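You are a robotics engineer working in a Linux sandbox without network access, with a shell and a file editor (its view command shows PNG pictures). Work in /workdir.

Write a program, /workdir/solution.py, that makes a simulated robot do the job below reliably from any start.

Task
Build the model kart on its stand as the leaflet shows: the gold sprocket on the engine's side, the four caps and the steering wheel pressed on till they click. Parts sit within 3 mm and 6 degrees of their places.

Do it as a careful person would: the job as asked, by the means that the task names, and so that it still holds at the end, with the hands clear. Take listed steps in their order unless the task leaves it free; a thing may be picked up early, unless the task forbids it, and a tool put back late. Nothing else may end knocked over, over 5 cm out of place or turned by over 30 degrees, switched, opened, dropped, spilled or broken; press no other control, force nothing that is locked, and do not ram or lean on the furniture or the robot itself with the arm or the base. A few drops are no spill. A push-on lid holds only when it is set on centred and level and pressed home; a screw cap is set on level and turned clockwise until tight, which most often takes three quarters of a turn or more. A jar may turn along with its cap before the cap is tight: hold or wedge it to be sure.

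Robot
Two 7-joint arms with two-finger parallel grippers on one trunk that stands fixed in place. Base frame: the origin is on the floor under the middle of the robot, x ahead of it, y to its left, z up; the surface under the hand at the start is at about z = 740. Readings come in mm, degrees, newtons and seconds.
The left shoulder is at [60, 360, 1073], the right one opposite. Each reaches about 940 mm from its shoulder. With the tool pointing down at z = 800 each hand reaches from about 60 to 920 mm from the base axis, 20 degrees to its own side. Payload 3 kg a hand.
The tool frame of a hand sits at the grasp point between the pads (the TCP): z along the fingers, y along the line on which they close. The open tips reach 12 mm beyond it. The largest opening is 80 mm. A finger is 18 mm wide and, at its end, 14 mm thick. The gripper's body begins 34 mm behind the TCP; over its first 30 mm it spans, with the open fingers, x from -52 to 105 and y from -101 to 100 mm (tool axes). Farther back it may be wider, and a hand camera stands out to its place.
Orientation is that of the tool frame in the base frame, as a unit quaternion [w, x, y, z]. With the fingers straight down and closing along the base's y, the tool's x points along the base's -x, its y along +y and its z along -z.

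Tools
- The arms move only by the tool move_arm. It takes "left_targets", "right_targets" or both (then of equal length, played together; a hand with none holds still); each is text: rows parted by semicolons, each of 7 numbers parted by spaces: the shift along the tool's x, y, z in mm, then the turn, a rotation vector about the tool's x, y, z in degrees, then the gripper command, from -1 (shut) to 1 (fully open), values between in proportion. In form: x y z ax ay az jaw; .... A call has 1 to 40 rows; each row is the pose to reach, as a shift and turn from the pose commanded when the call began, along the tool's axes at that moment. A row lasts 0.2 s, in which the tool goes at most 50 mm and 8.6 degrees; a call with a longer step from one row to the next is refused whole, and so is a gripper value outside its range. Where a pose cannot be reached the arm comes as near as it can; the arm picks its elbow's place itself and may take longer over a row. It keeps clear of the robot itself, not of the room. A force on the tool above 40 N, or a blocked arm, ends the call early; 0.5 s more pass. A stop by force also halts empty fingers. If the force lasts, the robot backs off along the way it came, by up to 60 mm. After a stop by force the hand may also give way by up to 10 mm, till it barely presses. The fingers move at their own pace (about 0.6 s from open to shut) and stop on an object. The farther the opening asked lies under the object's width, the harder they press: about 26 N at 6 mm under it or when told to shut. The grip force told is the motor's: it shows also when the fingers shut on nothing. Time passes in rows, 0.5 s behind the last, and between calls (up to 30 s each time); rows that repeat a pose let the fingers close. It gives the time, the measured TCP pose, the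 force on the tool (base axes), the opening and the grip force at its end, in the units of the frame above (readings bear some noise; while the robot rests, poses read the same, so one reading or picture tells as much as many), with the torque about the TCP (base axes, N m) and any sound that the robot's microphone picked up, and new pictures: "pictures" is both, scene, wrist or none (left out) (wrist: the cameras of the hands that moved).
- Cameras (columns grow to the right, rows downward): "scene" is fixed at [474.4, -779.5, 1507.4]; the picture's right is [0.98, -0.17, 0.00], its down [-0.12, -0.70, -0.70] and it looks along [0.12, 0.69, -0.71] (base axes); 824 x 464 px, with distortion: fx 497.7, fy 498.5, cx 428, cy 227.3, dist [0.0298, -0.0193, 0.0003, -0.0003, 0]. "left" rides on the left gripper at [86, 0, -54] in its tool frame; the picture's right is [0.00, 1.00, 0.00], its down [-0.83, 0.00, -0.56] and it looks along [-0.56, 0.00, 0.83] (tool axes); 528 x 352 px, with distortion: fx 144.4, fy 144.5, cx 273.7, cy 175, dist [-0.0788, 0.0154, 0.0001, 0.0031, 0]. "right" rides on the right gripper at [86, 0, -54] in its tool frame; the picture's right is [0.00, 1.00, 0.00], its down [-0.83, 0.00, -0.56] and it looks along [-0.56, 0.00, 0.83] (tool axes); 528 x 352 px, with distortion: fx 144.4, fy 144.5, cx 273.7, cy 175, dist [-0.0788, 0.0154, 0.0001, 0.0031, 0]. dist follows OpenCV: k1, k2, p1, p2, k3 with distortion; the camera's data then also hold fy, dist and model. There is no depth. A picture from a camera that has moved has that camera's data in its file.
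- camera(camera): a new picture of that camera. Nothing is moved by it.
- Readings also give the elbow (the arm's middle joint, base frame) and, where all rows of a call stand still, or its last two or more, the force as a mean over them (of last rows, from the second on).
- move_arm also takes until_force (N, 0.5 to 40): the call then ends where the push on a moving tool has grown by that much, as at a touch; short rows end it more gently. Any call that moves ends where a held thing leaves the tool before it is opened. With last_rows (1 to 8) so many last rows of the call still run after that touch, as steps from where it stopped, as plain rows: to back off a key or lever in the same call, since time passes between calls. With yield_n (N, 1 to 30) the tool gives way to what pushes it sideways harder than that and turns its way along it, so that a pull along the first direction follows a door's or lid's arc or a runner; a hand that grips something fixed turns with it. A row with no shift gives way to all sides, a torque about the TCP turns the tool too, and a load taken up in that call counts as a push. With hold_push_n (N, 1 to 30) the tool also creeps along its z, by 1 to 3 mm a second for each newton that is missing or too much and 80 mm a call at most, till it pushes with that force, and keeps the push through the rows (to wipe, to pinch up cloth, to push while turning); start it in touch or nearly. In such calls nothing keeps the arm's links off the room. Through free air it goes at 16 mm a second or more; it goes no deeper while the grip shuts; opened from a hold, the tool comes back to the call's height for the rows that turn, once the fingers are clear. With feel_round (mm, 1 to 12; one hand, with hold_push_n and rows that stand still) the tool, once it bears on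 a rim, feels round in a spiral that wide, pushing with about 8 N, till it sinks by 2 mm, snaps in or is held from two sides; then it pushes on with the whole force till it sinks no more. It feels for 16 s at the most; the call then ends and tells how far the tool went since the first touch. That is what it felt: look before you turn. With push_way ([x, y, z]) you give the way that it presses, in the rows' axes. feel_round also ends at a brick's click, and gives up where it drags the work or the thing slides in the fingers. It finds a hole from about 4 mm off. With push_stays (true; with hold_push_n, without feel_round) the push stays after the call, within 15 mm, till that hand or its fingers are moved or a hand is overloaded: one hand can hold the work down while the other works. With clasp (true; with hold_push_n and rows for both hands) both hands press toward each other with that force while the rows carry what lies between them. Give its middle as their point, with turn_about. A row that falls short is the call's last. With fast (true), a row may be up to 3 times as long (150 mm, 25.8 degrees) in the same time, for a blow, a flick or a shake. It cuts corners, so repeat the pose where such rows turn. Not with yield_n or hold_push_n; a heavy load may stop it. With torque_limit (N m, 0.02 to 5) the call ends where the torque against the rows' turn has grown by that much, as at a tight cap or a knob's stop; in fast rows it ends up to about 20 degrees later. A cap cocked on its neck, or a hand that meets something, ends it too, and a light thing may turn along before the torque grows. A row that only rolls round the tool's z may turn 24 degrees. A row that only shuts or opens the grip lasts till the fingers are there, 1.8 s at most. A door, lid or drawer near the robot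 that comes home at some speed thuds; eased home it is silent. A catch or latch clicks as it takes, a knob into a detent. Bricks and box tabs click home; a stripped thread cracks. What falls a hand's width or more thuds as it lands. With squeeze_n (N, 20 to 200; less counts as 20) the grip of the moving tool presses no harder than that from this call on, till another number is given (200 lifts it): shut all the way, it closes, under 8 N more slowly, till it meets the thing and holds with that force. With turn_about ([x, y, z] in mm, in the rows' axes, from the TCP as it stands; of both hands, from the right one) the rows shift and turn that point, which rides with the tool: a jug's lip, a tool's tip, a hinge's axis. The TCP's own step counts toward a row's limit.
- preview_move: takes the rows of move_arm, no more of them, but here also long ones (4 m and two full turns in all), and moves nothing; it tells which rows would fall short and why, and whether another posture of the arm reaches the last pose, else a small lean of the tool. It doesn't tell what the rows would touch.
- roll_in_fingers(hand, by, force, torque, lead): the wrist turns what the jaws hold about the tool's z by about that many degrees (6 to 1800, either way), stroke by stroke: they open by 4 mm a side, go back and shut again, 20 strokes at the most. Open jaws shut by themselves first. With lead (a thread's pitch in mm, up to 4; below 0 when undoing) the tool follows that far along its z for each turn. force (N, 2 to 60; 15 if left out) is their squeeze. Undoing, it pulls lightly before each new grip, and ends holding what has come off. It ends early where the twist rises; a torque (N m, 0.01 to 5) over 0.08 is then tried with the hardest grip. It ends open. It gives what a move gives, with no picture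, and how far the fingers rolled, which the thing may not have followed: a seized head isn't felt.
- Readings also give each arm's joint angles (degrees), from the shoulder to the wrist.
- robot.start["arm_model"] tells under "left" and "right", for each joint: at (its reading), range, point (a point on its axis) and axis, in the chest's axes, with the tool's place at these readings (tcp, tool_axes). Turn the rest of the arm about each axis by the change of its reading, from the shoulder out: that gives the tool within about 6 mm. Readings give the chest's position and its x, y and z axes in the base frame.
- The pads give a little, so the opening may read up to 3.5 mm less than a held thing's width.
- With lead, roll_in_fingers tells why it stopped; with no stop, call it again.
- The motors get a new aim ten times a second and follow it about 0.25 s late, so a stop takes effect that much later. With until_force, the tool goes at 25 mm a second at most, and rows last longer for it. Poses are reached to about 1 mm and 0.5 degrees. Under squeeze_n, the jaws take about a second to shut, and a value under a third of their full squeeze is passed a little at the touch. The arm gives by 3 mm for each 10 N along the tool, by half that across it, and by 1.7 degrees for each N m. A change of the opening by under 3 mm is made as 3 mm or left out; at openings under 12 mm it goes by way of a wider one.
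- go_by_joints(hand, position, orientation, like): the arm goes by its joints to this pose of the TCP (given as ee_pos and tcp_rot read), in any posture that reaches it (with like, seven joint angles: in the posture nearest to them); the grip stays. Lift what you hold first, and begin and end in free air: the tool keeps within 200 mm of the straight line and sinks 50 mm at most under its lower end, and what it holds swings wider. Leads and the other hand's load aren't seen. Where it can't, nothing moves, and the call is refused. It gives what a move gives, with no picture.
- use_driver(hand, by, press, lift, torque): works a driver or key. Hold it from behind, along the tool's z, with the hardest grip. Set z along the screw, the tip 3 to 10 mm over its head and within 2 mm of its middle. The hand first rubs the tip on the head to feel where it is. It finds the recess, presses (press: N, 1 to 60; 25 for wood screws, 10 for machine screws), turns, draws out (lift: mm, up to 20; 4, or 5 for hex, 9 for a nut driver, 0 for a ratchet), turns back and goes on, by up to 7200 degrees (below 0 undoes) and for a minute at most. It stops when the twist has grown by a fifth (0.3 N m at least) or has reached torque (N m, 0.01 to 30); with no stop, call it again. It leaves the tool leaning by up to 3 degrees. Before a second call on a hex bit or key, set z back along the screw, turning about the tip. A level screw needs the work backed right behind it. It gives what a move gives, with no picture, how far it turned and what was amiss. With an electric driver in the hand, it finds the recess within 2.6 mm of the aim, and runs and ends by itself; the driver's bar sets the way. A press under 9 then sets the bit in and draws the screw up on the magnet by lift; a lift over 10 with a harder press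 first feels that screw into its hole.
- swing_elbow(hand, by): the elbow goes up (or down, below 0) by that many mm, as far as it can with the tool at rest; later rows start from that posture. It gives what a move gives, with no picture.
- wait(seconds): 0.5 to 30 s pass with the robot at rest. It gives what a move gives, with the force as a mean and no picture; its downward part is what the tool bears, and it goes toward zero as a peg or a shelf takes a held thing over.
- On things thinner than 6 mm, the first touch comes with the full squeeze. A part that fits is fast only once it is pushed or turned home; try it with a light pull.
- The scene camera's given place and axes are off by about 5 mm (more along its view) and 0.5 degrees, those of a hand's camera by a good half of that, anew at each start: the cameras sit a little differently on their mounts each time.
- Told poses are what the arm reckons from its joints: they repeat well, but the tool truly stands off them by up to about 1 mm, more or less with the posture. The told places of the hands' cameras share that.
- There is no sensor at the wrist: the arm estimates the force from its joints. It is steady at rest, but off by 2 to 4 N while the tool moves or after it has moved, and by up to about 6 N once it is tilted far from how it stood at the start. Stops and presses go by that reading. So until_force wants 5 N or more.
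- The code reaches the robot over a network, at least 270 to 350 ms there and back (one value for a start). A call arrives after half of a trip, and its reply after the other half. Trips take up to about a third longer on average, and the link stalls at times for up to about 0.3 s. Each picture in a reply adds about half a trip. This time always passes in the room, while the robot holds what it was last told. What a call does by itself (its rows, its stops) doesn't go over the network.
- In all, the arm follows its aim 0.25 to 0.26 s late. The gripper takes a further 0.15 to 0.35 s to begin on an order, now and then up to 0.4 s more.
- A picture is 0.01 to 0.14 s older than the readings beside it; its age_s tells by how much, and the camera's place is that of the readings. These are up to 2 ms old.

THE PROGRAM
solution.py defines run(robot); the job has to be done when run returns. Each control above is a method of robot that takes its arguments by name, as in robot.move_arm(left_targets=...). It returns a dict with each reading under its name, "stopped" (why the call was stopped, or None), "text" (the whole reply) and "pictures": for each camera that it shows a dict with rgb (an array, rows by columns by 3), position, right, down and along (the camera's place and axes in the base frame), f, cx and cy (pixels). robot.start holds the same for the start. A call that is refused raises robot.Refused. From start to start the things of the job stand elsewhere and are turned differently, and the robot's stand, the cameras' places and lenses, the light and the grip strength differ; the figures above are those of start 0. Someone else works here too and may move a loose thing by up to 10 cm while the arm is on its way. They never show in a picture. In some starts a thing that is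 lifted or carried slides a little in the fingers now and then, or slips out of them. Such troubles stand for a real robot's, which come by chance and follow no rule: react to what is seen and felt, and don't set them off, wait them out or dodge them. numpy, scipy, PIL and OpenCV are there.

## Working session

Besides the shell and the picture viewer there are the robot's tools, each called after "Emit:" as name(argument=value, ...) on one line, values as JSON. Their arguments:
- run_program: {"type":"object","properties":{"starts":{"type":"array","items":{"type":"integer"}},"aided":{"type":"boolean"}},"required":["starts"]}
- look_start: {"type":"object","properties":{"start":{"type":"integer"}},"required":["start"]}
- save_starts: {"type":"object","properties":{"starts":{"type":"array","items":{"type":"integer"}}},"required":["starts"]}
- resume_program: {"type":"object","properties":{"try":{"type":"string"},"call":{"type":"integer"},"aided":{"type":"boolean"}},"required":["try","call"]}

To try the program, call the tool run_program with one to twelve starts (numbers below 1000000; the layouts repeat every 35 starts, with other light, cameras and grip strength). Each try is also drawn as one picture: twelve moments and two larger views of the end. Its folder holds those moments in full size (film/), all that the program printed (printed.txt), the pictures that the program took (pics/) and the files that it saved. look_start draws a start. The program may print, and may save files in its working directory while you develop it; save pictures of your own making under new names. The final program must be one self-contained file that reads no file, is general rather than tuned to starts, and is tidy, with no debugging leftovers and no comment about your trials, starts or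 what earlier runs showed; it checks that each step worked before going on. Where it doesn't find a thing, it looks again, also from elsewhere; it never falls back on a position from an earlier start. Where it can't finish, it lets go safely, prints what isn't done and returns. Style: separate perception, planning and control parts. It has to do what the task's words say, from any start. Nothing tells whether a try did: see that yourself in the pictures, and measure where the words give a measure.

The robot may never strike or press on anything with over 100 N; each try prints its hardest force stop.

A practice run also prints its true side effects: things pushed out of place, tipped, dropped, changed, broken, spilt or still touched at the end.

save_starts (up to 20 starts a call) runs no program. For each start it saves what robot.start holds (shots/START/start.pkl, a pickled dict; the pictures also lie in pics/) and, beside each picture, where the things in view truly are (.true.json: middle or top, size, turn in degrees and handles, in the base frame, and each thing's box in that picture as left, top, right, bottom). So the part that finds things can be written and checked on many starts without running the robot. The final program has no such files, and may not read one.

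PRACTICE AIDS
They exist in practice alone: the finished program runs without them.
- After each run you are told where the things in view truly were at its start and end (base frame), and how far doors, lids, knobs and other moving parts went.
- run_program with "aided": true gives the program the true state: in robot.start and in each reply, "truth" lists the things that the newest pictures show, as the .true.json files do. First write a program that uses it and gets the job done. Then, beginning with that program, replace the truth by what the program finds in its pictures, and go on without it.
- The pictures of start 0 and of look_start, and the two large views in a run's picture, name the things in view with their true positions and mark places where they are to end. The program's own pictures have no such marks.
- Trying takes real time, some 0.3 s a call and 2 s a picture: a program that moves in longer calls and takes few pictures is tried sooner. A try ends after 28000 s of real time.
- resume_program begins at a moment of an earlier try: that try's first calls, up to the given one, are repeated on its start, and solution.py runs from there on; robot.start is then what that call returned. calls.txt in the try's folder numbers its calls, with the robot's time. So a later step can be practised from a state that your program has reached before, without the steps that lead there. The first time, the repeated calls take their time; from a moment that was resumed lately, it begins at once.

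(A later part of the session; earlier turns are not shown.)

```bash
cd /workdir && cat src/00*.py src/10_geometry.py src/20_kit.py src/25_parts.py 2>/dev/null | cut -c1-200
```

```text
"""Builds the model kart on its stand with two arms and their hand cameras.

Parts of this file: geometry, the kit (shapes and places), perception, planning, control.
Lengths are in mm, angles in degrees and poses are 4 x 4 matrices.
"""
import contextlib
import copy
import functools
import itertools

import cv2
import numpy as np
from scipy import ndimage
from scipy.spatial import ConvexHull, cKDTree
from scipy.spatial.distance import cdist
from scipy.spatial.transform import Rotation

# ======================================================================================
# Geometry
# ======================================================================================

UP = np.array([0.0, 0.0, 1.0])


def unit(v):
    v = np.asarray(v, float)
    return v / np.maximum(np.linalg.norm(v, axis=-1, keepdims=True), 1e-12)


def dot(a, b):
    return np.einsum("...i,...i->...", a, b)


def frame(origin=(0, 0, 0), axes=None):
    pose = np.eye(4)
    pose[:3, 3] = origin
    if axes is not None:
        pose[:3, :3] = axes
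    return pose


def shift(x=0.0, y=0.0, z=0.0):
    return frame((x, y, z))


def turn(x=0.0, y=0.0, z=0.0):
    """The pose turned by a rotation vector."""
    return frame(axes=Rotation.from_rotvec([x, y, z], degrees=True).as_matrix())


def turns_about(vectors, pivots=(0, 0, 0), shifts=0.0):
    """A stack of poses, each turned by a rotation vector about a pivot and then shifted."""
    poses = np.tile(np.eye(4), (len(vectors), 1, 1))
    poses[:, :3, :3] = Rotation.from_rotvec(vectors, degrees=True).as_matrix()
    pivots = np.broadcast_to(pivots, (len(vectors), 3))
    poses[:, :3, 3] = pivots - np.einsum("nij,nj->ni", poses[:, :3, :3], pivots) + shifts
    return poses


def inverse(pose):
    """Of one pose or of a stack of poses."""
    back = np.zeros_like(pose)
    back[..., :3, :3] = np.swapaxes(pose[..., :3, :3], -1, -2)
    back[..., :3, 3] = -np.einsum("...ji,...j->...i", pose[..., :3, :3], pose[..., :3, 3])
    back[..., 3, 3] = 1
    return back


def carry(pose, points):
    """Points of a body in the outer frame; a stack of poses gives a stack of results."""
    points = np.asarray(points, float)
    origin = pose[..., :3, 3] if points.ndim == 1 else pose[..., None, :3, 3]
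    return points @ np.swapaxes(pose[..., :3, :3], -1, -2) + origin


def rotvec(pose):
    return Rotation.from_matrix(pose[..., :3, :3]).as_rotvec(degrees=True)


def tilt_of(pose):
    return np.degrees(np.arccos(np.clip(pose[..., 2, 2], -1, 1)))


def nudged(pose, step, pivot):
    """The pose shifted by step[:3] and turned by step[3:] about the pivot."""
    return shift(*(pivot + step[:3])) @ turn(*step[3:]) @ shift(*-pivot) @ pose


def gap_between(a, b, point=(0, 0, 0)):
    """Distance at a body point, and angle, between two poses of the body."""
    return (float(np.linalg.norm(carry(a, point) - carry(b, point))),
            float(np.linalg.norm(rotvec(inverse(a) @ b))))


def blend(a, b, share):
    axes = (turn(*(share * rotvec(b @ inverse(a)))) @ a)[:3, :3]
    return frame(a[:3, 3] + share * (b[:3, 3] - a[:3, 3]), axes)


class Piece:
    """A convex solid: the hull of its core points, swollen by a rounding radius."""

    def __init__(self, colour, core, rounding=0.0):
        self.colour, self.core, self.rounding = colour, np.array(core, float), rounding

    def moved(self, pose):
        return Piece(self.colour, carry(pose, self.core), self.rounding)


def span(extent):
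    return (-extent, extent) if np.isscalar(extent) else extent


def box(colour, x, y, z, rounding=0.0):
    """A block; each extent is a half width or a pair of bounds."""
    sides = [(low + rounding, high - rounding) for low, high in map(span, (x, y, z))]
    return Piece(colour, list(itertools.product(*sides)), rounding)


def rod(colour, axis, profile, at=(0, 0, 0), sides=24):
    """A solid turned about an axis; the profile lists (place along the axis, radius)."""
    angles = (np.arange(sides) + 0.5) * 2 * np.pi / sides
    rings = np.vstack([np.c_[np.full(sides, place), radius * np.cos(angles), radius * np.sin(angles)]
                       for place, radius in profile])
    return Piece(colour, np.roll(rings, "xyz".index(axis), axis=1) + at)


def prism(colour, axis, extent, outline, rounding=0.0):
    """An outline in the other two axes, drawn out along an axis."""
    low, high = span(extent)
    layers = [np.insert(np.array(outline, float), "xyz".index(axis), place, axis=1)
              for place in (low + rounding, high - rounding)]
    return Piece(colour, np.vstack(layers), rounding)


def mirrored(axis, *pieces):
    flip = np.diag([-1.0 if name == axis else 1.0 for name in "xyzw"])
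    return [*pieces, *(piece.moved(flip) for piece in pieces)]


class Shape:
    """A rigid body of convex pieces, with what is needed to draw it and to keep clear of it."""

    def __init__(self, pieces, edge_step=1.0, skin_step=2.0):
        self.pieces = pieces
        self.colours = np.array([piece.colour for piece in pieces])
        planes, edges, skin = [], [], []
        for number, piece in enumerate(pieces):
            hull = ConvexHull(piece.core)
            creases = self._creases(hull)
            planes.append(self._planes(piece, hull, creases))
            edges += [self._edge_samples(piece, number, crease, edge_step) for crease in creases]
            skin.append(self._skin_samples(piece, number, hull, creases, skin_step))
        self.planes = np.vstack(planes).astype(np.float32)
        self.first_plane = np.cumsum([0] + [len(block) for block in planes[:-1]])
        self.edges = np.vstack(edges)
        skin = np.vstack(skin)
        skin = skin[self.distance(skin[:, :3] + 0.3 * skin[:, 3:6]) > 0.05]
        self.skin, self.skin_normal, self.skin_area = skin[:, :3], skin[:, 3:6], skin[:, 6]
        self.skin_colour = self.colours[skin[:, 7].astype(int)]
        self.low = np.min([piece.core.min(0) - piece.rounding for piece in pieces], axis=0)
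        self.high = np.max([piece.core.max(0) + piece.rounding for piece in pieces], axis=0)
        self.centre = (self.low + self.high) / 2
        self.radius = float(np.linalg.norm(self.skin - self.centre, axis=1).max())
        around = unit([v for v in itertools.product((-1, 0, 1), repeat=3) if any(v)])
        corners = np.vstack([(piece.core[:, None] + piece.rounding * around).reshape(-1, 3) for piece in pieces])
        self.corners = corners[ConvexHull(corners).vertices]

    @staticmethod
    def _creases(hull):
        normals = hull.equations[:, :3]
        return [(*np.delete(hull.simplices[face], k), normals[face], normals[other])
                for face in range(len(normals)) for k, other in enumerate(hull.neighbors[face])
                if face < other and normals[face] @ normals[other] < 0.9999]

    @staticmethod
    def _planes(piece, hull, creases):
        normals = list(hull.equations[:, :3])
        if piece.rounding:
            normals += [unit(one + other) for _, _, one, other in creases]
        normals = unit(np.unique(np.round(normals, 4) + 0.0, axis=0))
        return np.c_[normals, -(piece.core @ normals.T).max(0) - piece.rounding]

    @staticmethod
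    def _edge_samples(piece, number, crease, step):
        """Rows of: point, direction, the normals of both faces, rounding, piece, length."""
        a, b = piece.core[crease[0]], piece.core[crease[1]]
        length = np.linalg.norm(b - a)
        count = max(1, round(length / step))
        points = a + ((np.arange(count) + 0.5) / count)[:, None] * (b - a)
        rest = np.r_[(b - a) / length, crease[2], crease[3], piece.rounding, number, length / count]
        return np.c_[points, np.tile(rest, (count, 1))]

    @staticmethod
    def _skin_samples(piece, number, hull, creases, step):
        """Rows of: point, normal, area, piece; evenly strewn over the surface."""
        normals, corners = hull.equations[:, :3], piece.core[hull.simplices]
        if piece.rounding:
            swollen = [corners + piece.rounding * normals[:, None]]
            swollen += [piece.core[[a, b]] + piece.rounding * unit(one + other) for a, b, one, other in creases]
            points = np.vstack([block.reshape(-1, 3) for block in swollen])
            hull = ConvexHull(points)
            normals, corners = hull.equations[:, :3], points[hull.simplices]
        areas = np.linalg.norm(np.cross(corners[:, 1] - corners[:, 0], corners[:, 2] - corners[:, 0]), axis=1) / 2
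        count = max(12, round(areas.sum() / step ** 2))
        ticks = (np.arange(count) + 0.5) / count * areas.sum()
        face = np.minimum(np.searchsorted(np.cumsum(areas), ticks), len(areas) - 1)
        u = np.sqrt(np.clip((np.cumsum(areas)[face] - ticks) / np.maximum(areas[face], 1e-9), 0, 1))[:, None]
        v = (np.arange(count) * 0.618034 % 1)[:, None]
        points = (1 - u) * corners[face, 0] + u * (1 - v) * corners[face, 1] + u * v * corners[face, 2]
        return np.c_[points, normals[face], np.full(count, areas.sum() / count), np.full(count, number)]

    def distance(self, points):
        """Roughly the signed distance of points from the body; never too large."""
        points = np.asarray(points, np.float32)
        out = np.empty(len(points), np.float32)
        for start in range(0, len(points), 2000):
            heights = points[start:start + 2000] @ self.planes[:, :3].T + self.planes[:, 3]
            out[start:start + 2000] = np.maximum.reduceat(heights, self.first_plane, axis=1).min(1)
        return out

    def cast(self, eye, rays):
        """Depth and colour of the first hit of unit rays from the eye (infinite depth for none)."""
        depth, colour = np.full(len(rays), np.inf), np.full(len(rays), -1)
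        near = np.flatnonzero(np.linalg.norm(np.cross(rays, self.centre - eye), axis=1) < self.radius + 2)
        heights = (self.planes[:, :3] @ eye + self.planes[:, 3]).astype(np.float32)
        for start in range(0, len(near), 1000):
            rows = near[start:start + 1000]
            slopes = rays[rows].astype(np.float32) @ self.planes[:, :3].T
            slopes[np.abs(slopes) < 1e-7] = 1e-7
            reach = -heights / slopes
            enter = np.maximum.reduceat(np.where(slopes < 0, reach, 0), self.first_plane, axis=1)
            leave = np.minimum.reduceat(np.where(slopes > 0, reach, np.inf), self.first_plane, axis=1)
            enter[enter >= leave] = np.inf
            depth[rows] = enter.min(1)
            colour[rows] = np.where(np.isfinite(depth[rows]), self.colours[enter.argmin(1)], -1)
        return depth, colour

    def contours(self, eye):
        """The rims of all pieces as seen from the eye: edge rows, points and outward directions."""
        sight = eye - self.edges[:, :3]
        rows = np.flatnonzero(dot(sight, self.edges[:, 6:9]) * dot(sight, self.edges[:, 9:12]) < 0)
        edges = self.edges[rows]
        outward = unit(np.cross(edges[:, 3:6], sight[rows]))
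        outward *= np.sign(dot(outward, edges[:, 6:9] + edges[:, 9:12]))[:, None]
        return rows, edges[:, :3] + edges[:, 12:13] * outward, outward


def in_steps(way, step, swing):
    """Poses along straight lines through waypoints, from after the first on, no farther apart than given."""
    poses = []
    for start, goal in zip(way, way[1:]):
        distance, angle = gap_between(start, goal)
        count = int(np.ceil(max(distance / step, angle / swing) - 1e-3))
        poses += [blend(start, goal, (k + 1) / count) for k in range(count)]
    return poses or [way[-1]]


# ======================================================================================
# The kit: shapes of the parts and of the chassis, and where each part belongs
# Each part has the kart's axes (x ahead, y left, z up) and its origin under its sockets.
# ======================================================================================

MAT, WOOD, BLACK, GREY, STEEL, WHITE, RED, ORANGE, YELLOW, GOLD, BLUE, PURPLE, GREEN, PAPER = range(14)


def rear_axle():
    tyre = [(66.3, 17), (67.5, 19), (71, 20), (89.3, 20), (93, 19), (94.2, 17)]
    return [rod(STEEL, "y", [(-66, 2.9), (66, 2.9)], sides=16),
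            rod(STEEL, "y", [(-11, 6.2), (11, 6.2)], sides=16),
            rod(GOLD, "y", [(-30.1, 11.9), (-26.2, 11.9)]),
            rod(BLACK, "y", [(26.2, 9.7), (29, 9.7)]),
            *mirrored("y", rod(STEEL, "y", [(34.5, 5.6), (38.6, 5.6)], sides=16),
                      rod(BLACK, "y", tyre, sides=32),
                      rod(STEEL, "y", [(66.1, 11), (94.5, 11)]))]


def axle_cap():
    return [box(ORANGE, 15, 6, (0, 6.5)),
            prism(ORANGE, "y", 6, [(-14, 7.3), (14, 7.3), (-14, 9.2), (14, 9.2), (-7, 12), (7, 12)], 1)]


def front_wheel():
    tyre = [(14.5, 15), (16.3, 17.5), (21, 18), (28, 18), (32.7, 17.3), (34, 15)]
    return [box(GREY, 7, 7, (0, 14)),
            box(STEEL, 3.4, 3.4, (-0.1, 14.1)),
            rod(STEEL, "y", [(7, 2.6), (15, 2.6)], (0, 0, 7), sides=12),
            rod(BLACK, "y", tyre, (0, 0, 7), sides=32),
            rod(STEEL, "y", [(14.3, 11), (34.2, 11)], (0, 0, 7))]


def kingpin_cap():
    return [rod(YELLOW, "z", [(0, 7.6), (10.4, 7.6), (12.3, 5.5)])]


def seat():
    return [box(BLACK, 21.8, 14.9, (0, 7.6)),
            box(BLACK, (-25.3, 27.3), 21, (7.6, 11.1), 1.6),
            prism(BLACK, "y", 20.4, [(-24, 8.6), (-22, 9), (-32.1, 56.3), (-35, 55.3)], 1),
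            *mirrored("y", prism(BLACK, "y", (19, 22.2), [(-23.8, 9), (25, 9), (24.5, 13.3), (-12, 26.2), (-27.3, 25)], 1),
                      prism(BLACK, "y", (19, 22.2), [(-23.8, 9), (-12, 9), (-12.7, 25), (-27.3, 44.7), (-31.8, 45)], 1))]


def radiator():
    return [box(GREY, 7.8, 13, (0, 7.6)),
            box(GREY, 5, 13, (7.6, 49.5), 1.5),
            rod(BLUE, "z", [(49.5, 3.3), (53.2, 3.3)], sides=16)]


def engine():
    return [box(STEEL, 17, 12, (0, 7.6)),
            box(STEEL, 17, 12, (7.6, 23.2), 2.5),
            box(BLACK, (-10, 13), 11.1, (23, 40)),
            box(RED, (-10, 13), 11, (40, 44), 1),
            rod(GREEN, "x", [(13, 7.1), (26.8, 7.1)], (0, 0, 29.5)),
            rod(WHITE, "z", [(44, 1.6), (49.3, 1.6)], (1.5, 0, 0), sides=12)]


def fuel_tank():
    return [box(WHITE, 13, 11, (0, 7.7)),
            box(WHITE, 13, 12, (7.7, 27.5), 3),
            rod(BLACK, "z", [(27.5, 4.4), (32.2, 4.4)], sides=16)]


def silencer():
    return [box(BLACK, 6.1, 19.2, (0, 7.3)),
            box(BLACK, 4.8, 15, (7.3, 16.6)),
            rod(STEEL, "y", [(-35.8, 3.7), (-28, 8.7), (28, 8.7), (35.8, 3.7)], (0, 0, 23.7)),
            *mirrored("y", rod(BLACK, "y", [(11, 9), (13.9, 9)], (0, 0, 23.7)))]


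def steering_column():
    return [box(GREY, 13.9, 8.9, (0, 7.6)),
            box(GREY, (-9, 1), 5, (7.6, 43), 1.4),
            box(GREY, (-9.9, 1.9), 5.9, (42, 45.5)),
            box(STEEL, (-6, -2), 2, (45.5, 52.5)),
            prism(PURPLE, "y", 5.2, [(7.6, 8.6), (12.5, 8.6), (2, 41), (-1, 41)], 1.2)]


def steering_wheel():
    face = shift(-2.5, 0, 17.2) @ turn(y=-27.8)
    arc = rod(BLACK, "y", [(-3.4, 2.7), (3.4, 2.7)], (18.8, 0, 0), sides=8)
    spoke = box(STEEL, (4.8, 16.6), 2.9, 1.1)
    return [box(BLACK, 5.9, 5.9, (0, 11.5)),
            rod(RED, "z", [(-5.7, 5.3), (2.1, 5.3)], sides=16).moved(face),
            *(arc.moved(face @ turn(z=angle)) for angle in range(0, 360, 18)),
            *(spoke.moved(face @ turn(z=angle)) for angle in (-80, 80, 180))]


def nose_cone():
    return [box(RED, 8.9, 32, (0, 7.6)),
            prism(RED, "z", (7.7, 22.8), [(-7.1, 62.6), (-7.1, -62.6), (4, 62.4), (4, -62.4), (18.6, 33), (18.6, -33)], 3.3),
            *mirrored("y", box(WHITE, (-4, 17.2), (3.9, 10.1), (22.8, 23.3)))]


def number_panel():
    return [box(RED, 13.9, 11.9, (0, 7.6)),
            prism(RED, "y", 13.9, [(-8.8, 9.3), (14.3, 9.3), (14.5, 11.1), (-14.8, 52.2), (-17.1, 51.2)], 1.6),
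            prism(YELLOW, "y", 11, [(10.3, 20.6), (9.8, 20.2), (-6, 42.5), (-5.5, 42.9)])]


def rear_bumper():
    return [box(BLACK, 7.9, 41.7, (0, 7.7)),
            box(BLACK, 8.8, 91.4, (7.8, 20.8), 2.8),
            *mirrored("y", box(BLACK, 8.8, (56, 91.5), (7.8, 27.6), 3.5))]


def side_pod():
    return [box(RED, 41.8, 8.9, (0, 7.7)),
            prism(RED, "z", (7.7, 22.5), [(-47.8, -7), (47.8, -7), (-47.8, 4.7), (47.8, 4.7), (-35, 13.9), (35, 13.9)], 2.8),
            box(WHITE, 35.9, (2.9, 9), (22.5, 22.9))]


def peg(x, y):
    return rod(STEEL, "z", [(0, 2.45), (4.5, 2.45), (7.3, 1.15)], (x, y, 0), sides=12)


def chassis():
    """Its origin lies on the deck."""
    pegs = [(-44, 0), (-18, 0), (13, 0), (27, 0), (46, 0), (60, 0), (81, 0), (95, 0),
            (-34, 34), (-34, 48), (-50, -40), (-30, -40)]
    paired = [(-134, 30), (-110, 12), (119, 24), (-33, 70), (27, 70)]
    return [box(BLUE, (-140.8, -127), 39.8, (-3.6, 0)),
            box(BLUE, (-117.7, -102.4), 29.6, (-3.6, 0)),
            box(BLUE, (-94.8, -67.2), 44, (-3.6, 0)),
            box(BLUE, (72.1, 87.9), 48, (-3.6, 0.1)),
            box(BLUE, (111.2, 126.8), 33.8, (-3.6, 0)),
            box(BLUE, (-42.8, -25.2), (26.7, 53.8), (-3.6, 0)),
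            box(BLUE, (-57.8, -22.2), (-52.7, -26.7), (-3.6, 0)),
            box(GREY, (-59.7, 107.8), 26.7, (-0.8, 0)),
            *(peg(*place) for place in pegs),
            *mirrored("y", *(peg(*place) for place in paired),
                      rod(BLUE, "x", [(-130, 1.9), (120, 1.9)], (0, 28.1, -1.8), sides=12),
                      rod(BLUE, "x", [(-33, 2), (27, 2)], (0, 76, -1.8), sides=12),
                      rod(BLUE, "y", [(28, 2), (71, 2)], (-33, 0, -1.8), sides=12),
                      rod(BLUE, "y", [(28, 2), (71, 2)], (27, 0, -1.8), sides=12),
                      box(BLUE, (-38.8, -27.2), (63.2, 77.8), (-3.6, 0)),
                      box(BLUE, (21.2, 32.8), (63.2, 77.8), (-3.6, 0)),
                      box(BLUE, (-95.9, -66.1), (40, 52), (-3, 10)),
                      prism(BLUE, "y", (40, 52), [(-95.9, 10), (-85, 10), (-85, 14.5), (-86.5, 17.2), (-95.9, 17.2)]),
                      prism(BLUE, "y", (40, 52), [(-66.1, 10), (-77, 10), (-77, 14.5), (-75.5, 17.2), (-66.1, 17.2)]),
                      rod(BLUE, "z", [(17, 2), (19.5, 2), (22.3, 1.1)], (-91, 46, 0), sides=12),
                      rod(BLUE, "z", [(17, 2), (19.5, 2), (22.3, 1.1)], (-71, 46, 0), sides=12),
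                      box(BLUE, (72.8, 87.2), (41, 55), (-4, 3.9)),
                      box(STEEL, (77, 83), (45, 51), (3.9, 17.4)),
                      rod(STEEL, "z", [(17.4, 2.4), (21.5, 2.4), (25, 1.1)], (80, 48, 0), sides=12))]


def stand():
    """In the chassis's frame."""
    return [box(WOOD, (-135, 120), 27.6, (-17, -4)),
            box(WOOD, (-35.2, 25.4), 68.5, (-17, -4)),
            box(WOOD, (56.2, 101.8), 49.8, (-17, -4)),
            box(WOOD, (-107.7, -85), 49.8, (-17, -4)),
            *mirrored("y", box(WOOD, (58.3, 71.1), (30.5, 38.7), (-4, 4.7)),
                      box(WOOD, (88.9, 100.6), (30.5, 38.7), (-4, 4.7)),
                      box(WOOD, (-106.7, -95.3), (30.5, 38.7), (-4, 4.7)))]


def pedals():
    """In the chassis's frame."""
    return mirrored("y", box(STEEL, (90, 102), (17, 27), (0, 11)))


def finger():
    """In the tool's axes, from the middle of its pad's face."""
    return [box(BLACK, 8, (0, 9.8), (-4.8, 11.6)),
            prism(WHITE, "x", 8, [(9.8, 11.5), (14.7, 11.3), (15, -5.3), (9.8, -5.3)]),
            prism(WHITE, "x", 9.6, [(9.8, -4.8), (15.2, -5.3), (26.2, -21.6), (17.6, -22.8)]),
            prism(WHITE, "x", 9.3, [(13, -22), (26.1, -22), (26.4, -40), (11, -40)])]


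def palm():
    """The gripper's body with what rides on it, and the end of the arm; in the tool's axes."""
    levels = [(19, (-101, 100), -34), (23, (-104, 98), -105), (32, (-20, 20), -95)]
    return [Piece(WHITE, [(x, y, z) for half, ends, z in levels for x in (-half, half) for y in ends]),
            box(BLACK, (-53, -28), 16.5, (-78, -42)),
            prism(BLACK, "y", 14, [(74, -61), (98, -46), (111, -68), (89, -83)]),
            prism(BLACK, "y", 6, [(30, -97), (30, -87), (80, -67), (86, -76)]),
            rod(WHITE, "z", [(-150, 46), (-104, 46)], sides=12)]


def holders():
    """What stands on the kit's board besides the stand; in the chassis's frame."""
    posts = [(219, 5.5, 7, 12), (219, 92, 7, 12), (299, -123, 6, 10)]
    return [*(box(WOOD, half, half, (0, high)).moved(shift(x, y, -17)) for x, y, half, high in posts),
            *(box(STEEL, half - 4, half - 4, (high, 2 * high - 1)).moved(shift(x, y, -17)) for x, y, half, high in posts),
            *(box(WOOD, 2.5, 10, (0, 4)).moved(shift(x, y, -17)) for x in (-214, -188) for y in (-32, 129))]


def leaflet():
    """Its origin lies under the middle of its front edge; it leans back along x."""
    return [prism(PAPER, "y", 210, [(0, 0), (4, 0), (138, 264), (134, 265)])]


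class Kind:
    """A kind of part: its shape, its places on the chassis and the turns that leave it the same.

    holds: for each axis along which the jaws may close, the spots for the pads' middle (None: anywhere).
    makeshifts: further grips, as (tool pose, width), that only serve to move the part.
    depth: how far above its place it begins to go on. sits_on: the kind that has to be there before it.
    raised: how high its holder lifts it. lean: the turn about y from which it is best taken.
    lookalike: a turn that leaves it looking nearly the same.
    """

    def __init__(self, name, pieces, places, symmetries=(), holds=None, makeshifts=(), clicks=False, depth=7.3,
                 sits_on=None, raised=0.0, lean=0.0, lookalike=None):
        self.name, self.pieces, self.places = name, pieces, places
        self.symmetries = np.array([np.eye(4), *symmetries])
        self.holds, self.makeshifts = holds or dict.fromkeys("xyz"), makeshifts
        self.clicks, self.depth, self.sits_on = clicks, depth, sits_on
        self.raised, self.lean, self.lookalike = raised, lean, lookalike

    def shape(self):
        return Shape(self.pieces)

    def nearest_twin(self, pose, other):
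        """Among the poses that look like this one, the one that is turned least from the other."""
        twins = pose @ self.symmetries
        return twins[np.argmax(np.einsum("nij,ij->n", twins[:, :3, :3], other[:3, :3]))]

    def gap(self, pose, other):
        return gap_between(self.nearest_twin(pose, other), other, self.shape.centre)

    def long_way(self):
        """The axis of a part that is too long to be gripped by its ends and has a foot; else None."""
        size = self.shape.high - self.shape.low
        return np.eye(3)[np.argmax(size)] if size.max() > 80 and len(self.symmetries) <= 2 else None

    def as_gripped(self, in_hand, opening):
        """The part's pose in a hand, or its lookalike if the opening of the fingers speaks for that."""
        poses = [in_hand] if self.lookalike is None else [in_hand, in_hand @ self.lookalike]
        widths = [np.ptp(carry(pose, self.shape.corners)[:, 1]) for pose in poses]
        return poses[np.argmin(np.abs(np.array(widths) - opening - 0.6))]


HALF_TURN = [turn(z=180)]
AXLE = Kind("rear axle", rear_axle(), [shift(-81, 0, 13)], [turn(y=angle) for angle in range(3, 360, 3)],
            depth=12.5, holds={"x": [(0, 0, 0)]}, makeshifts=[(shift(0, y, 17.5) @ turn(y=180), 28.4) for y in (-80.3, 80.3)])
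AXLE_CAP = Kind("axle cap", axle_cap(), [shift(-81, 46, 17.2), shift(-81, -46, 17.2)], HALF_TURN,
                clicks=True, sits_on=AXLE)
WHEEL = Kind("front wheel", front_wheel(), [shift(80, 48, 3.9), shift(80, -48, 3.9) @ turn(z=180)],
             [shift(z=14) @ turn(y=180)], depth=21,
             holds={"x": [(0, 0, z) for z in (2, 5, 7, 9, 12)] + [(0, 24.3, 7)], "y": None, "z": [(0, 0, 7), (0, 24.3, 7)]})
KINGPIN_CAP = Kind("kingpin cap", kingpin_cap(), [shift(80, 48, 18), shift(80, -48, 18)],
                   [turn(z=angle) for angle in range(3, 360, 3)], clicks=True, sits_on=WHEEL,
                   holds={"x": [(0, 0, z) for z in (0, 3, 6, 9, 10.5, 12)], "z": [(x, 0, 6) for x in (0, 3, 6)]})
SEAT = Kind("seat", seat(), [shift(-31, 0)],
            makeshifts=[(shift(-33.5, y, 55.8) @ turn(y=-12.7) @ shift(z=-depth) @ turn(x=lean + 180) @ turn(z=90), 5.0)
                        for y in (-10, -5, 0, 5, 10) for depth in (-1, 1, 3) for lean in range(-70, 71, 7)])
RADIATOR = Kind("radiator", radiator(), [shift(-34, 41)], HALF_TURN)
ENGINE = Kind("engine", engine(), [shift(-40, -40)])
TANK = Kind("fuel tank", fuel_tank(), [shift(53, 0)], HALF_TURN, lookalike=turn(z=90))
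SILENCER = Kind("silencer", silencer(), [shift(-110, 0)], HALF_TURN,
                holds={"x": [(0, y, z) for y in (-21, 0, 21) for z in (23.7, 28.5)], "y": None, "z": None})
COLUMN = Kind("steering column", steering_column(), [shift(20, 0)])
STEERING_WHEEL = Kind("steering wheel", steering_wheel(), [shift(16, 0, 45.5)], clicks=True, sits_on=COLUMN,
                      raised=10, holds={"y": [(-2.5, 0, 17.2)]}, lean=-27.8)
NOSE = Kind("nose cone", nose_cone(), [shift(119, 0)])
PANEL = Kind("number panel", number_panel(), [shift(88, 0)])
BUMPER = Kind("rear bumper", rear_bumper(), [shift(-134, 0)], HALF_TURN)
POD = Kind("side pod", side_pod(), [shift(-3, 70), shift(-3, -70) @ turn(z=180)])
BUILD_ORDER = [AXLE, AXLE_CAP, WHEEL, KINGPIN_CAP, SEAT, RADIATOR, ENGINE, TANK, SILENCER,
               COLUMN, STEERING_WHEEL, NOSE, PANEL, BUMPER, POD]
SEARCH_ORDER = [AXLE, BUMPER, NOSE, POD, PANEL, SEAT, ENGINE, TANK, WHEEL, STEERING_WHEEL,
                COLUMN, SILENCER, RADIATOR, KINGPIN_CAP, AXLE_CAP]

CHASSIS = Kind("chassis", chassis() + stand(), [])
LEAFLET = Kind("leaflet", leaflet(), [])
HOLDERS, FINGER, PALM = Shape(holders() + pedals()), Shape(finger()), Shape(palm(), skin_step=5)
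BOARD_MIDDLE, BOARD_HALF = np.array([4.0, 0.0]), np.array([420.0, 165.0])
DECK_OVER_MAT, MAT_OVER_TABLE, TABLE_GUESS = 17.0, 10.0, 740.0


def fingers(tool, opening):
    """Both fingers as (shape, pose) bodies."""
    return [(FINGER, tool @ turn(z=angle) @ shift(y=opening / 2)) for angle in (0, 180)]


class Ground:
    """The table with the kit's board on it."""

    def __init__(self, chassis_pose):
        yaw = np.degrees(np.arctan2(chassis_pose[1, 0], chassis_pose[0, 0]))
        self.pose = shift(*chassis_pose[:3, 3]) @ turn(z=yaw)
        self.mat = chassis_pose[2, 3] - DECK_OVER_MAT
        self.table = self.mat - MAT_OVER_TABLE

    def beyond_edge(self, points):
        """How far points lie outside the board's rim (below zero: inside it)."""
        local = (points[..., :2] - self.pose[:2, 3]) @ self.pose[:2, :2]
        return np.max(np.abs(local - BOARD_MIDDLE) - BOARD_HALF, axis=-1)

    def height(self, points):
        return np.where(self.beyond_edge(points) < 0, self.mat, self.table)

    def clearance(self, points):
        """Distance of points from the ground (below zero: sunk into it)."""
        return np.minimum(points[..., 2] - self.table, np.maximum(points[..., 2] - self.mat, self.beyond_edge(points)))
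```

```bash
cd /workdir && cat src/80_arms.py src/85_scout.py
```

```text
# ======================================================================================
# Control: the arms
# ======================================================================================

TOUCH = 7.0


class Slip(Exception):
    """What a hand held has left its fingers or turned in them."""


class Arms:
    """Moves the hands and keeps the newest readings."""

    def __init__(self, robot):
        self.robot = robot
        self.biases = dict.fromkeys(HANDS, np.zeros(3))
        self._read(robot.start)
        self.pairs = {hand: [(self.pose(hand), camera_pose(robot.start["pictures"][hand]))] for hand in HANDS}
        self.mounts = {hand: mount_of(self.pairs[hand])[0] for hand in HANDS}
        self.kinematics = {hand: Kinematics(robot.start, hand) for hand in HANDS}
        self.asked = dict.fromkeys(HANDS, FULL_OPENING)
        self.held_widths = {}
        self.clicks = 0

    def _read(self, reply):
        self.reply = reply
        self.poses = {hand: shift(*self.biases[hand]) @ self._told_pose(hand) for hand in HANDS}

    def _told_pose(self, hand):
        w, x, y, z = self.reply[hand + "_tcp_rot"]
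        return frame(self.reply[hand + "_ee_pos"], Rotation.from_quat([x, y, z, w]).as_matrix())

    def _moved(self, hand, reply):
        self._read(reply)
        self.clicks += any(sound in reply.get("heard", "") for sound in ("snap", "click"))
        if hand in self.held_widths and abs(self.opening(hand) - self.held_widths[hand]) > 3:
            del self.held_widths[hand]
            raise Slip
        return not reply["stopped"]

    def align(self):
        """Brings the hands' readings into line with the told places of their cameras."""
        for hand in HANDS:
            self.mounts[hand], self.biases[hand] = mount_of(self.pairs[hand])
        self._read(self.reply)

    def pose(self, hand):
        return self.poses[hand]

    def opening(self, hand):
        return self.reply[hand + "_grip_width"]

    def joints(self, hand):
        return np.array(self.reply[hand + "_joint angles"])

    def is_at(self, hand, goal, slack=3.0):
        distance, angle = gap_between(self.pose(hand), goal)
        return distance < slack and angle < 0.7 * slack

    def _rows(self, hand, steps, **options):
        jaw = 2 * self.asked[hand] / FULL_OPENING - 1
        rows = np.c_[steps[:, :3, 3], rotvec(steps), np.full(len(steps), jaw)]
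        text = "; ".join(" ".join(f"{value:.3f}" for value in row) for row in rows)
        return self._moved(hand, self.robot.move_arm(**{hand + "_targets": text}, **options))

    def glide(self, hand, *goals, step=42.0, swing=7.5, rest=0, **options):
        """Goes in straight lines through the goals and rests for some rows; tells whether nothing stopped it."""
        poses = np.array(in_steps([self.pose(hand), *goals], step, swing) + [goals[-1]] * rest)
        return all(self._rows(hand, inverse(self.pose(hand)) @ poses[first:first + 40], **options)
                   for first in range(0, len(poses), 40))

    def creep(self, hand, goal, step=4.0, force=TOUCH):
        """Goes slowly and stops at a touch; tells whether it got to the goal."""
        self.glide(hand, goal, step=step, swing=3, rest=1, until_force=force)
        return self.is_at(hand, goal, 2)

    def set_opening(self, hand, opening):
        self.held_widths.pop(hand, None)
        self.asked[hand] = opening
        self._rows(hand, np.eye(4)[None])

    def grip(self, hand, width):
        """Shuts the fingers; tells whether they hold something of that width."""
        self.set_opening(hand, 0)
        if -3 < self.opening(hand) - width < 2.5:
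            self.held_widths[hand] = self.opening(hand)
        return hand in self.held_widths

    def push_down(self, hand, force, rows, **options):
        down = (self.pose(hand)[:3, :3].T @ -UP).tolist()
        self._rows(hand, np.array([np.eye(4)] * rows), hold_push_n=force, push_way=down, **options)

    def go_by_joints(self, hand, goal):
        x, y, z, w = Rotation.from_matrix(goal[:3, :3]).as_quat()
        like = self.kinematics[hand].solve([goal])[0][0]
        try:
            self._moved(hand, self.robot.go_by_joints(hand=hand, position=goal[:3, 3].tolist(),
                                                      orientation=[w, x, y, z], like=like.tolist()))
        except self.robot.Refused:
            return False
        return self.is_at(hand, goal, 5)

    def shoot(self, hand):
        """A picture from a hand's camera, and the opening of its fingers."""
        picture = self.robot.camera(camera=hand)["pictures"][hand]
        self.pairs[hand].append((self._told_pose(hand), camera_pose(picture)))
        note("      settle", tell(inverse(self.poses[hand]) @ camera_pose(picture) @ inverse(self.mounts[hand])), picture["age_s"])  #dev
        self.poses[hand] = camera_pose(picture) @ inverse(self.mounts[hand])
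        return picture, self.opening(hand)


class Pilot:
    """Takes the hands through free air; the one that isn't working is parked."""

    def __init__(self, arms, world):
        self.arms, self.world = arms, world
        self.out = set(HANDS)

    def planner(self, part=None, shunned=()):
        return Planner(self.world, self.arms.kinematics, part, shunned)

    def park(self, hand):
        """Takes an empty hand out of the way; it opens only once it is there."""
        if not self._follow(hand, parking(hand), hand_probes(self.arms.opening(hand))):
            self._unwind(hand, parking(hand), hand_probes(self.arms.opening(hand)))
        self.out.discard(hand)

    def go(self, hand, goal, load=np.zeros((0, 3)), alone=True):
        """Brings the hand, with the points of its load, to the goal; tells whether it got there."""
        for other in self.out - {hand} if alone else ():
            self.park(other)
        self.out.add(hand)
        probes = np.vstack([hand_probes(self.arms.opening(hand)), finger_probes(np.array(self.arms.asked[hand])), load])
        return self._follow(hand, goal, probes) or (self._unwind(hand, goal, probes) and self._follow(hand, goal, probes))

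    def _follow(self, hand, goal, probes):
        arms = self.arms
        room = self.planner().room if self.world.chassis is not None else None
        arms.glide(hand, *route(arms.kinematics[hand], room, arms.pose(hand), arms.joints(hand), goal, probes), rest=1)
        return arms.is_at(hand, goal, 5)

    def _unwind(self, hand, goal, probes):
        """Goes up into free air, and there by its joints into a posture that suits the goal."""
        note("go failed", hand, gap_between(self.arms.pose(hand), goal), self.arms.joints(hand))  #dev
        spot = parking(hand)[:3, 3] * [1, 0.8, 1]
        self.arms.glide(hand, shift(z=40) @ self.arms.pose(hand))
        self._follow(hand, frame(spot, self.arms.pose(hand)[:3, :3]), probes)
        return self.arms.go_by_joints(hand, frame(spot, goal[:3, :3]))


# ======================================================================================
# Control: looking
# ======================================================================================

class Trouble(Exception):
    """The job can't go on."""


class Scout:
    """Takes the cameras to where they are needed and keeps the world up to date."""

    def __init__(self, pilot):
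        self.pilot, self.arms, self.world = pilot, pilot.arms, pilot.world

    def view(self, hand):
        return View(self.world.cameras[hand], *self.arms.shoot(hand))

    def _sweep(self, middle):
        shots = {}
        for hand in HANDS:
            self.arms.asked[hand] = FULL_OPENING
            tools = survey_tools(self.arms.kinematics[hand], hand, middle)
            shots[hand] = [self.arms.shoot(hand) for tool in tools if self.pilot.go(hand, tool)]
        return shots

    def first_survey(self):
        """Finds the chassis, the leaflet and the parts."""
        pictures = list(self.arms.robot.start["pictures"].values())
        for attempt in range(3):
            middle = mat_middle(pictures)
            if middle is not None:
                shots = self._sweep(middle)
                self.arms.align()
                views = self.world.set_up(shots, middle, self.arms.mounts)
                if views is not None:
                    self.world.take_stock(views)
                    return
                pictures = [picture for taken in shots.values() for picture, _ in taken]
            else:
                for hand in HANDS:
                    self.pilot.go(hand, shift(500, (150 + 150 * attempt) * SIDE[hand], 1150) @ DOWN)
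                    pictures.append(self.arms.shoot(hand)[0])
        raise Trouble("the chassis wasn't found")

    def survey(self, offset=(0, 0, 0)):
        """Looks at the whole table anew."""
        shots = self._sweep(self.world.chassis[:3, 3] + offset)
        self.world.loose = []
        self.world.take_stock([View(self.world.cameras[hand], *shot) for hand in HANDS for shot in shots[hand]])

    def look_at(self, point, **wishes):
        """Two close views of a point."""
        hand, tools = close_tools(self.pilot.planner(), point, **wishes)
        if hand is not None:
            self.arms.asked[hand] = FULL_OPENING
            tools.sort(key=lambda tool: gap_between(tool, self.arms.pose(hand))[0])
        return [self.view(hand) for tool in tools if self.pilot.go(hand, tool)]

    def examine(self, part, liked=None):
        """Looks closely at a loose part and notes how it lies; gives the views, or None if it is gone.

        liked: the stop at which it will likely be taken.
        """
        world, views = self.world, []
        for _ in range(2):
            views += self.look_at(part.centre, liked=liked, unlike=part.seen_from, away=70 if part.score else 110)
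            part.seen_from = views[-1].tool if views else None
            found = world.search(part, views, 30)
            if found is None or found.score < GOOD_SCORE:
                rivals = [found, world.search(part, views, 130), world.search_on_top(part, views, 100)]
                found = max(filter(None, rivals), key=lambda rival: rival.score, default=None)
            note("examine", part.kind.name, found and (round(found.score, 2), np.round(part.kind.gap(found.pose, part.pose), 1), show(found)))  #dev
            if found is not None:
                moved = np.linalg.norm(found.centre - part.centre) > 25
                part.pose, part.score = found.pose, found.score
                if moved:
                    views, part.seen_from = [], None
                elif found.score > GOOD_SCORE and found.upright:
                    break
        if found is None:
            world.loose.remove(part)
            return None
        return views

    def check_kart(self):
        """Looks the kart over; a part that is no longer at its place counts as loose again."""
        world, views = self.world, []
        for ahead in (70, -70):
            views += self.look_at(carry(world.chassis, [ahead, 0, 25]), unlike=views[-1].tool if views else None, away=90)
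        chassis = world.follow_chassis(views) if views else None
        for kind, place in list(world.fitted) if views else ():
            found = world.inspect(kind, chassis @ place, views, place)
            fast = kind.clicks or any(other.sits_on is kind for other, _ in world.fitted)
            if not fast and not found.is_at(chassis @ place):
                world.fitted = [(other, taken) for other, taken in world.fitted if taken is not place]
                world.loose.append(found)
```

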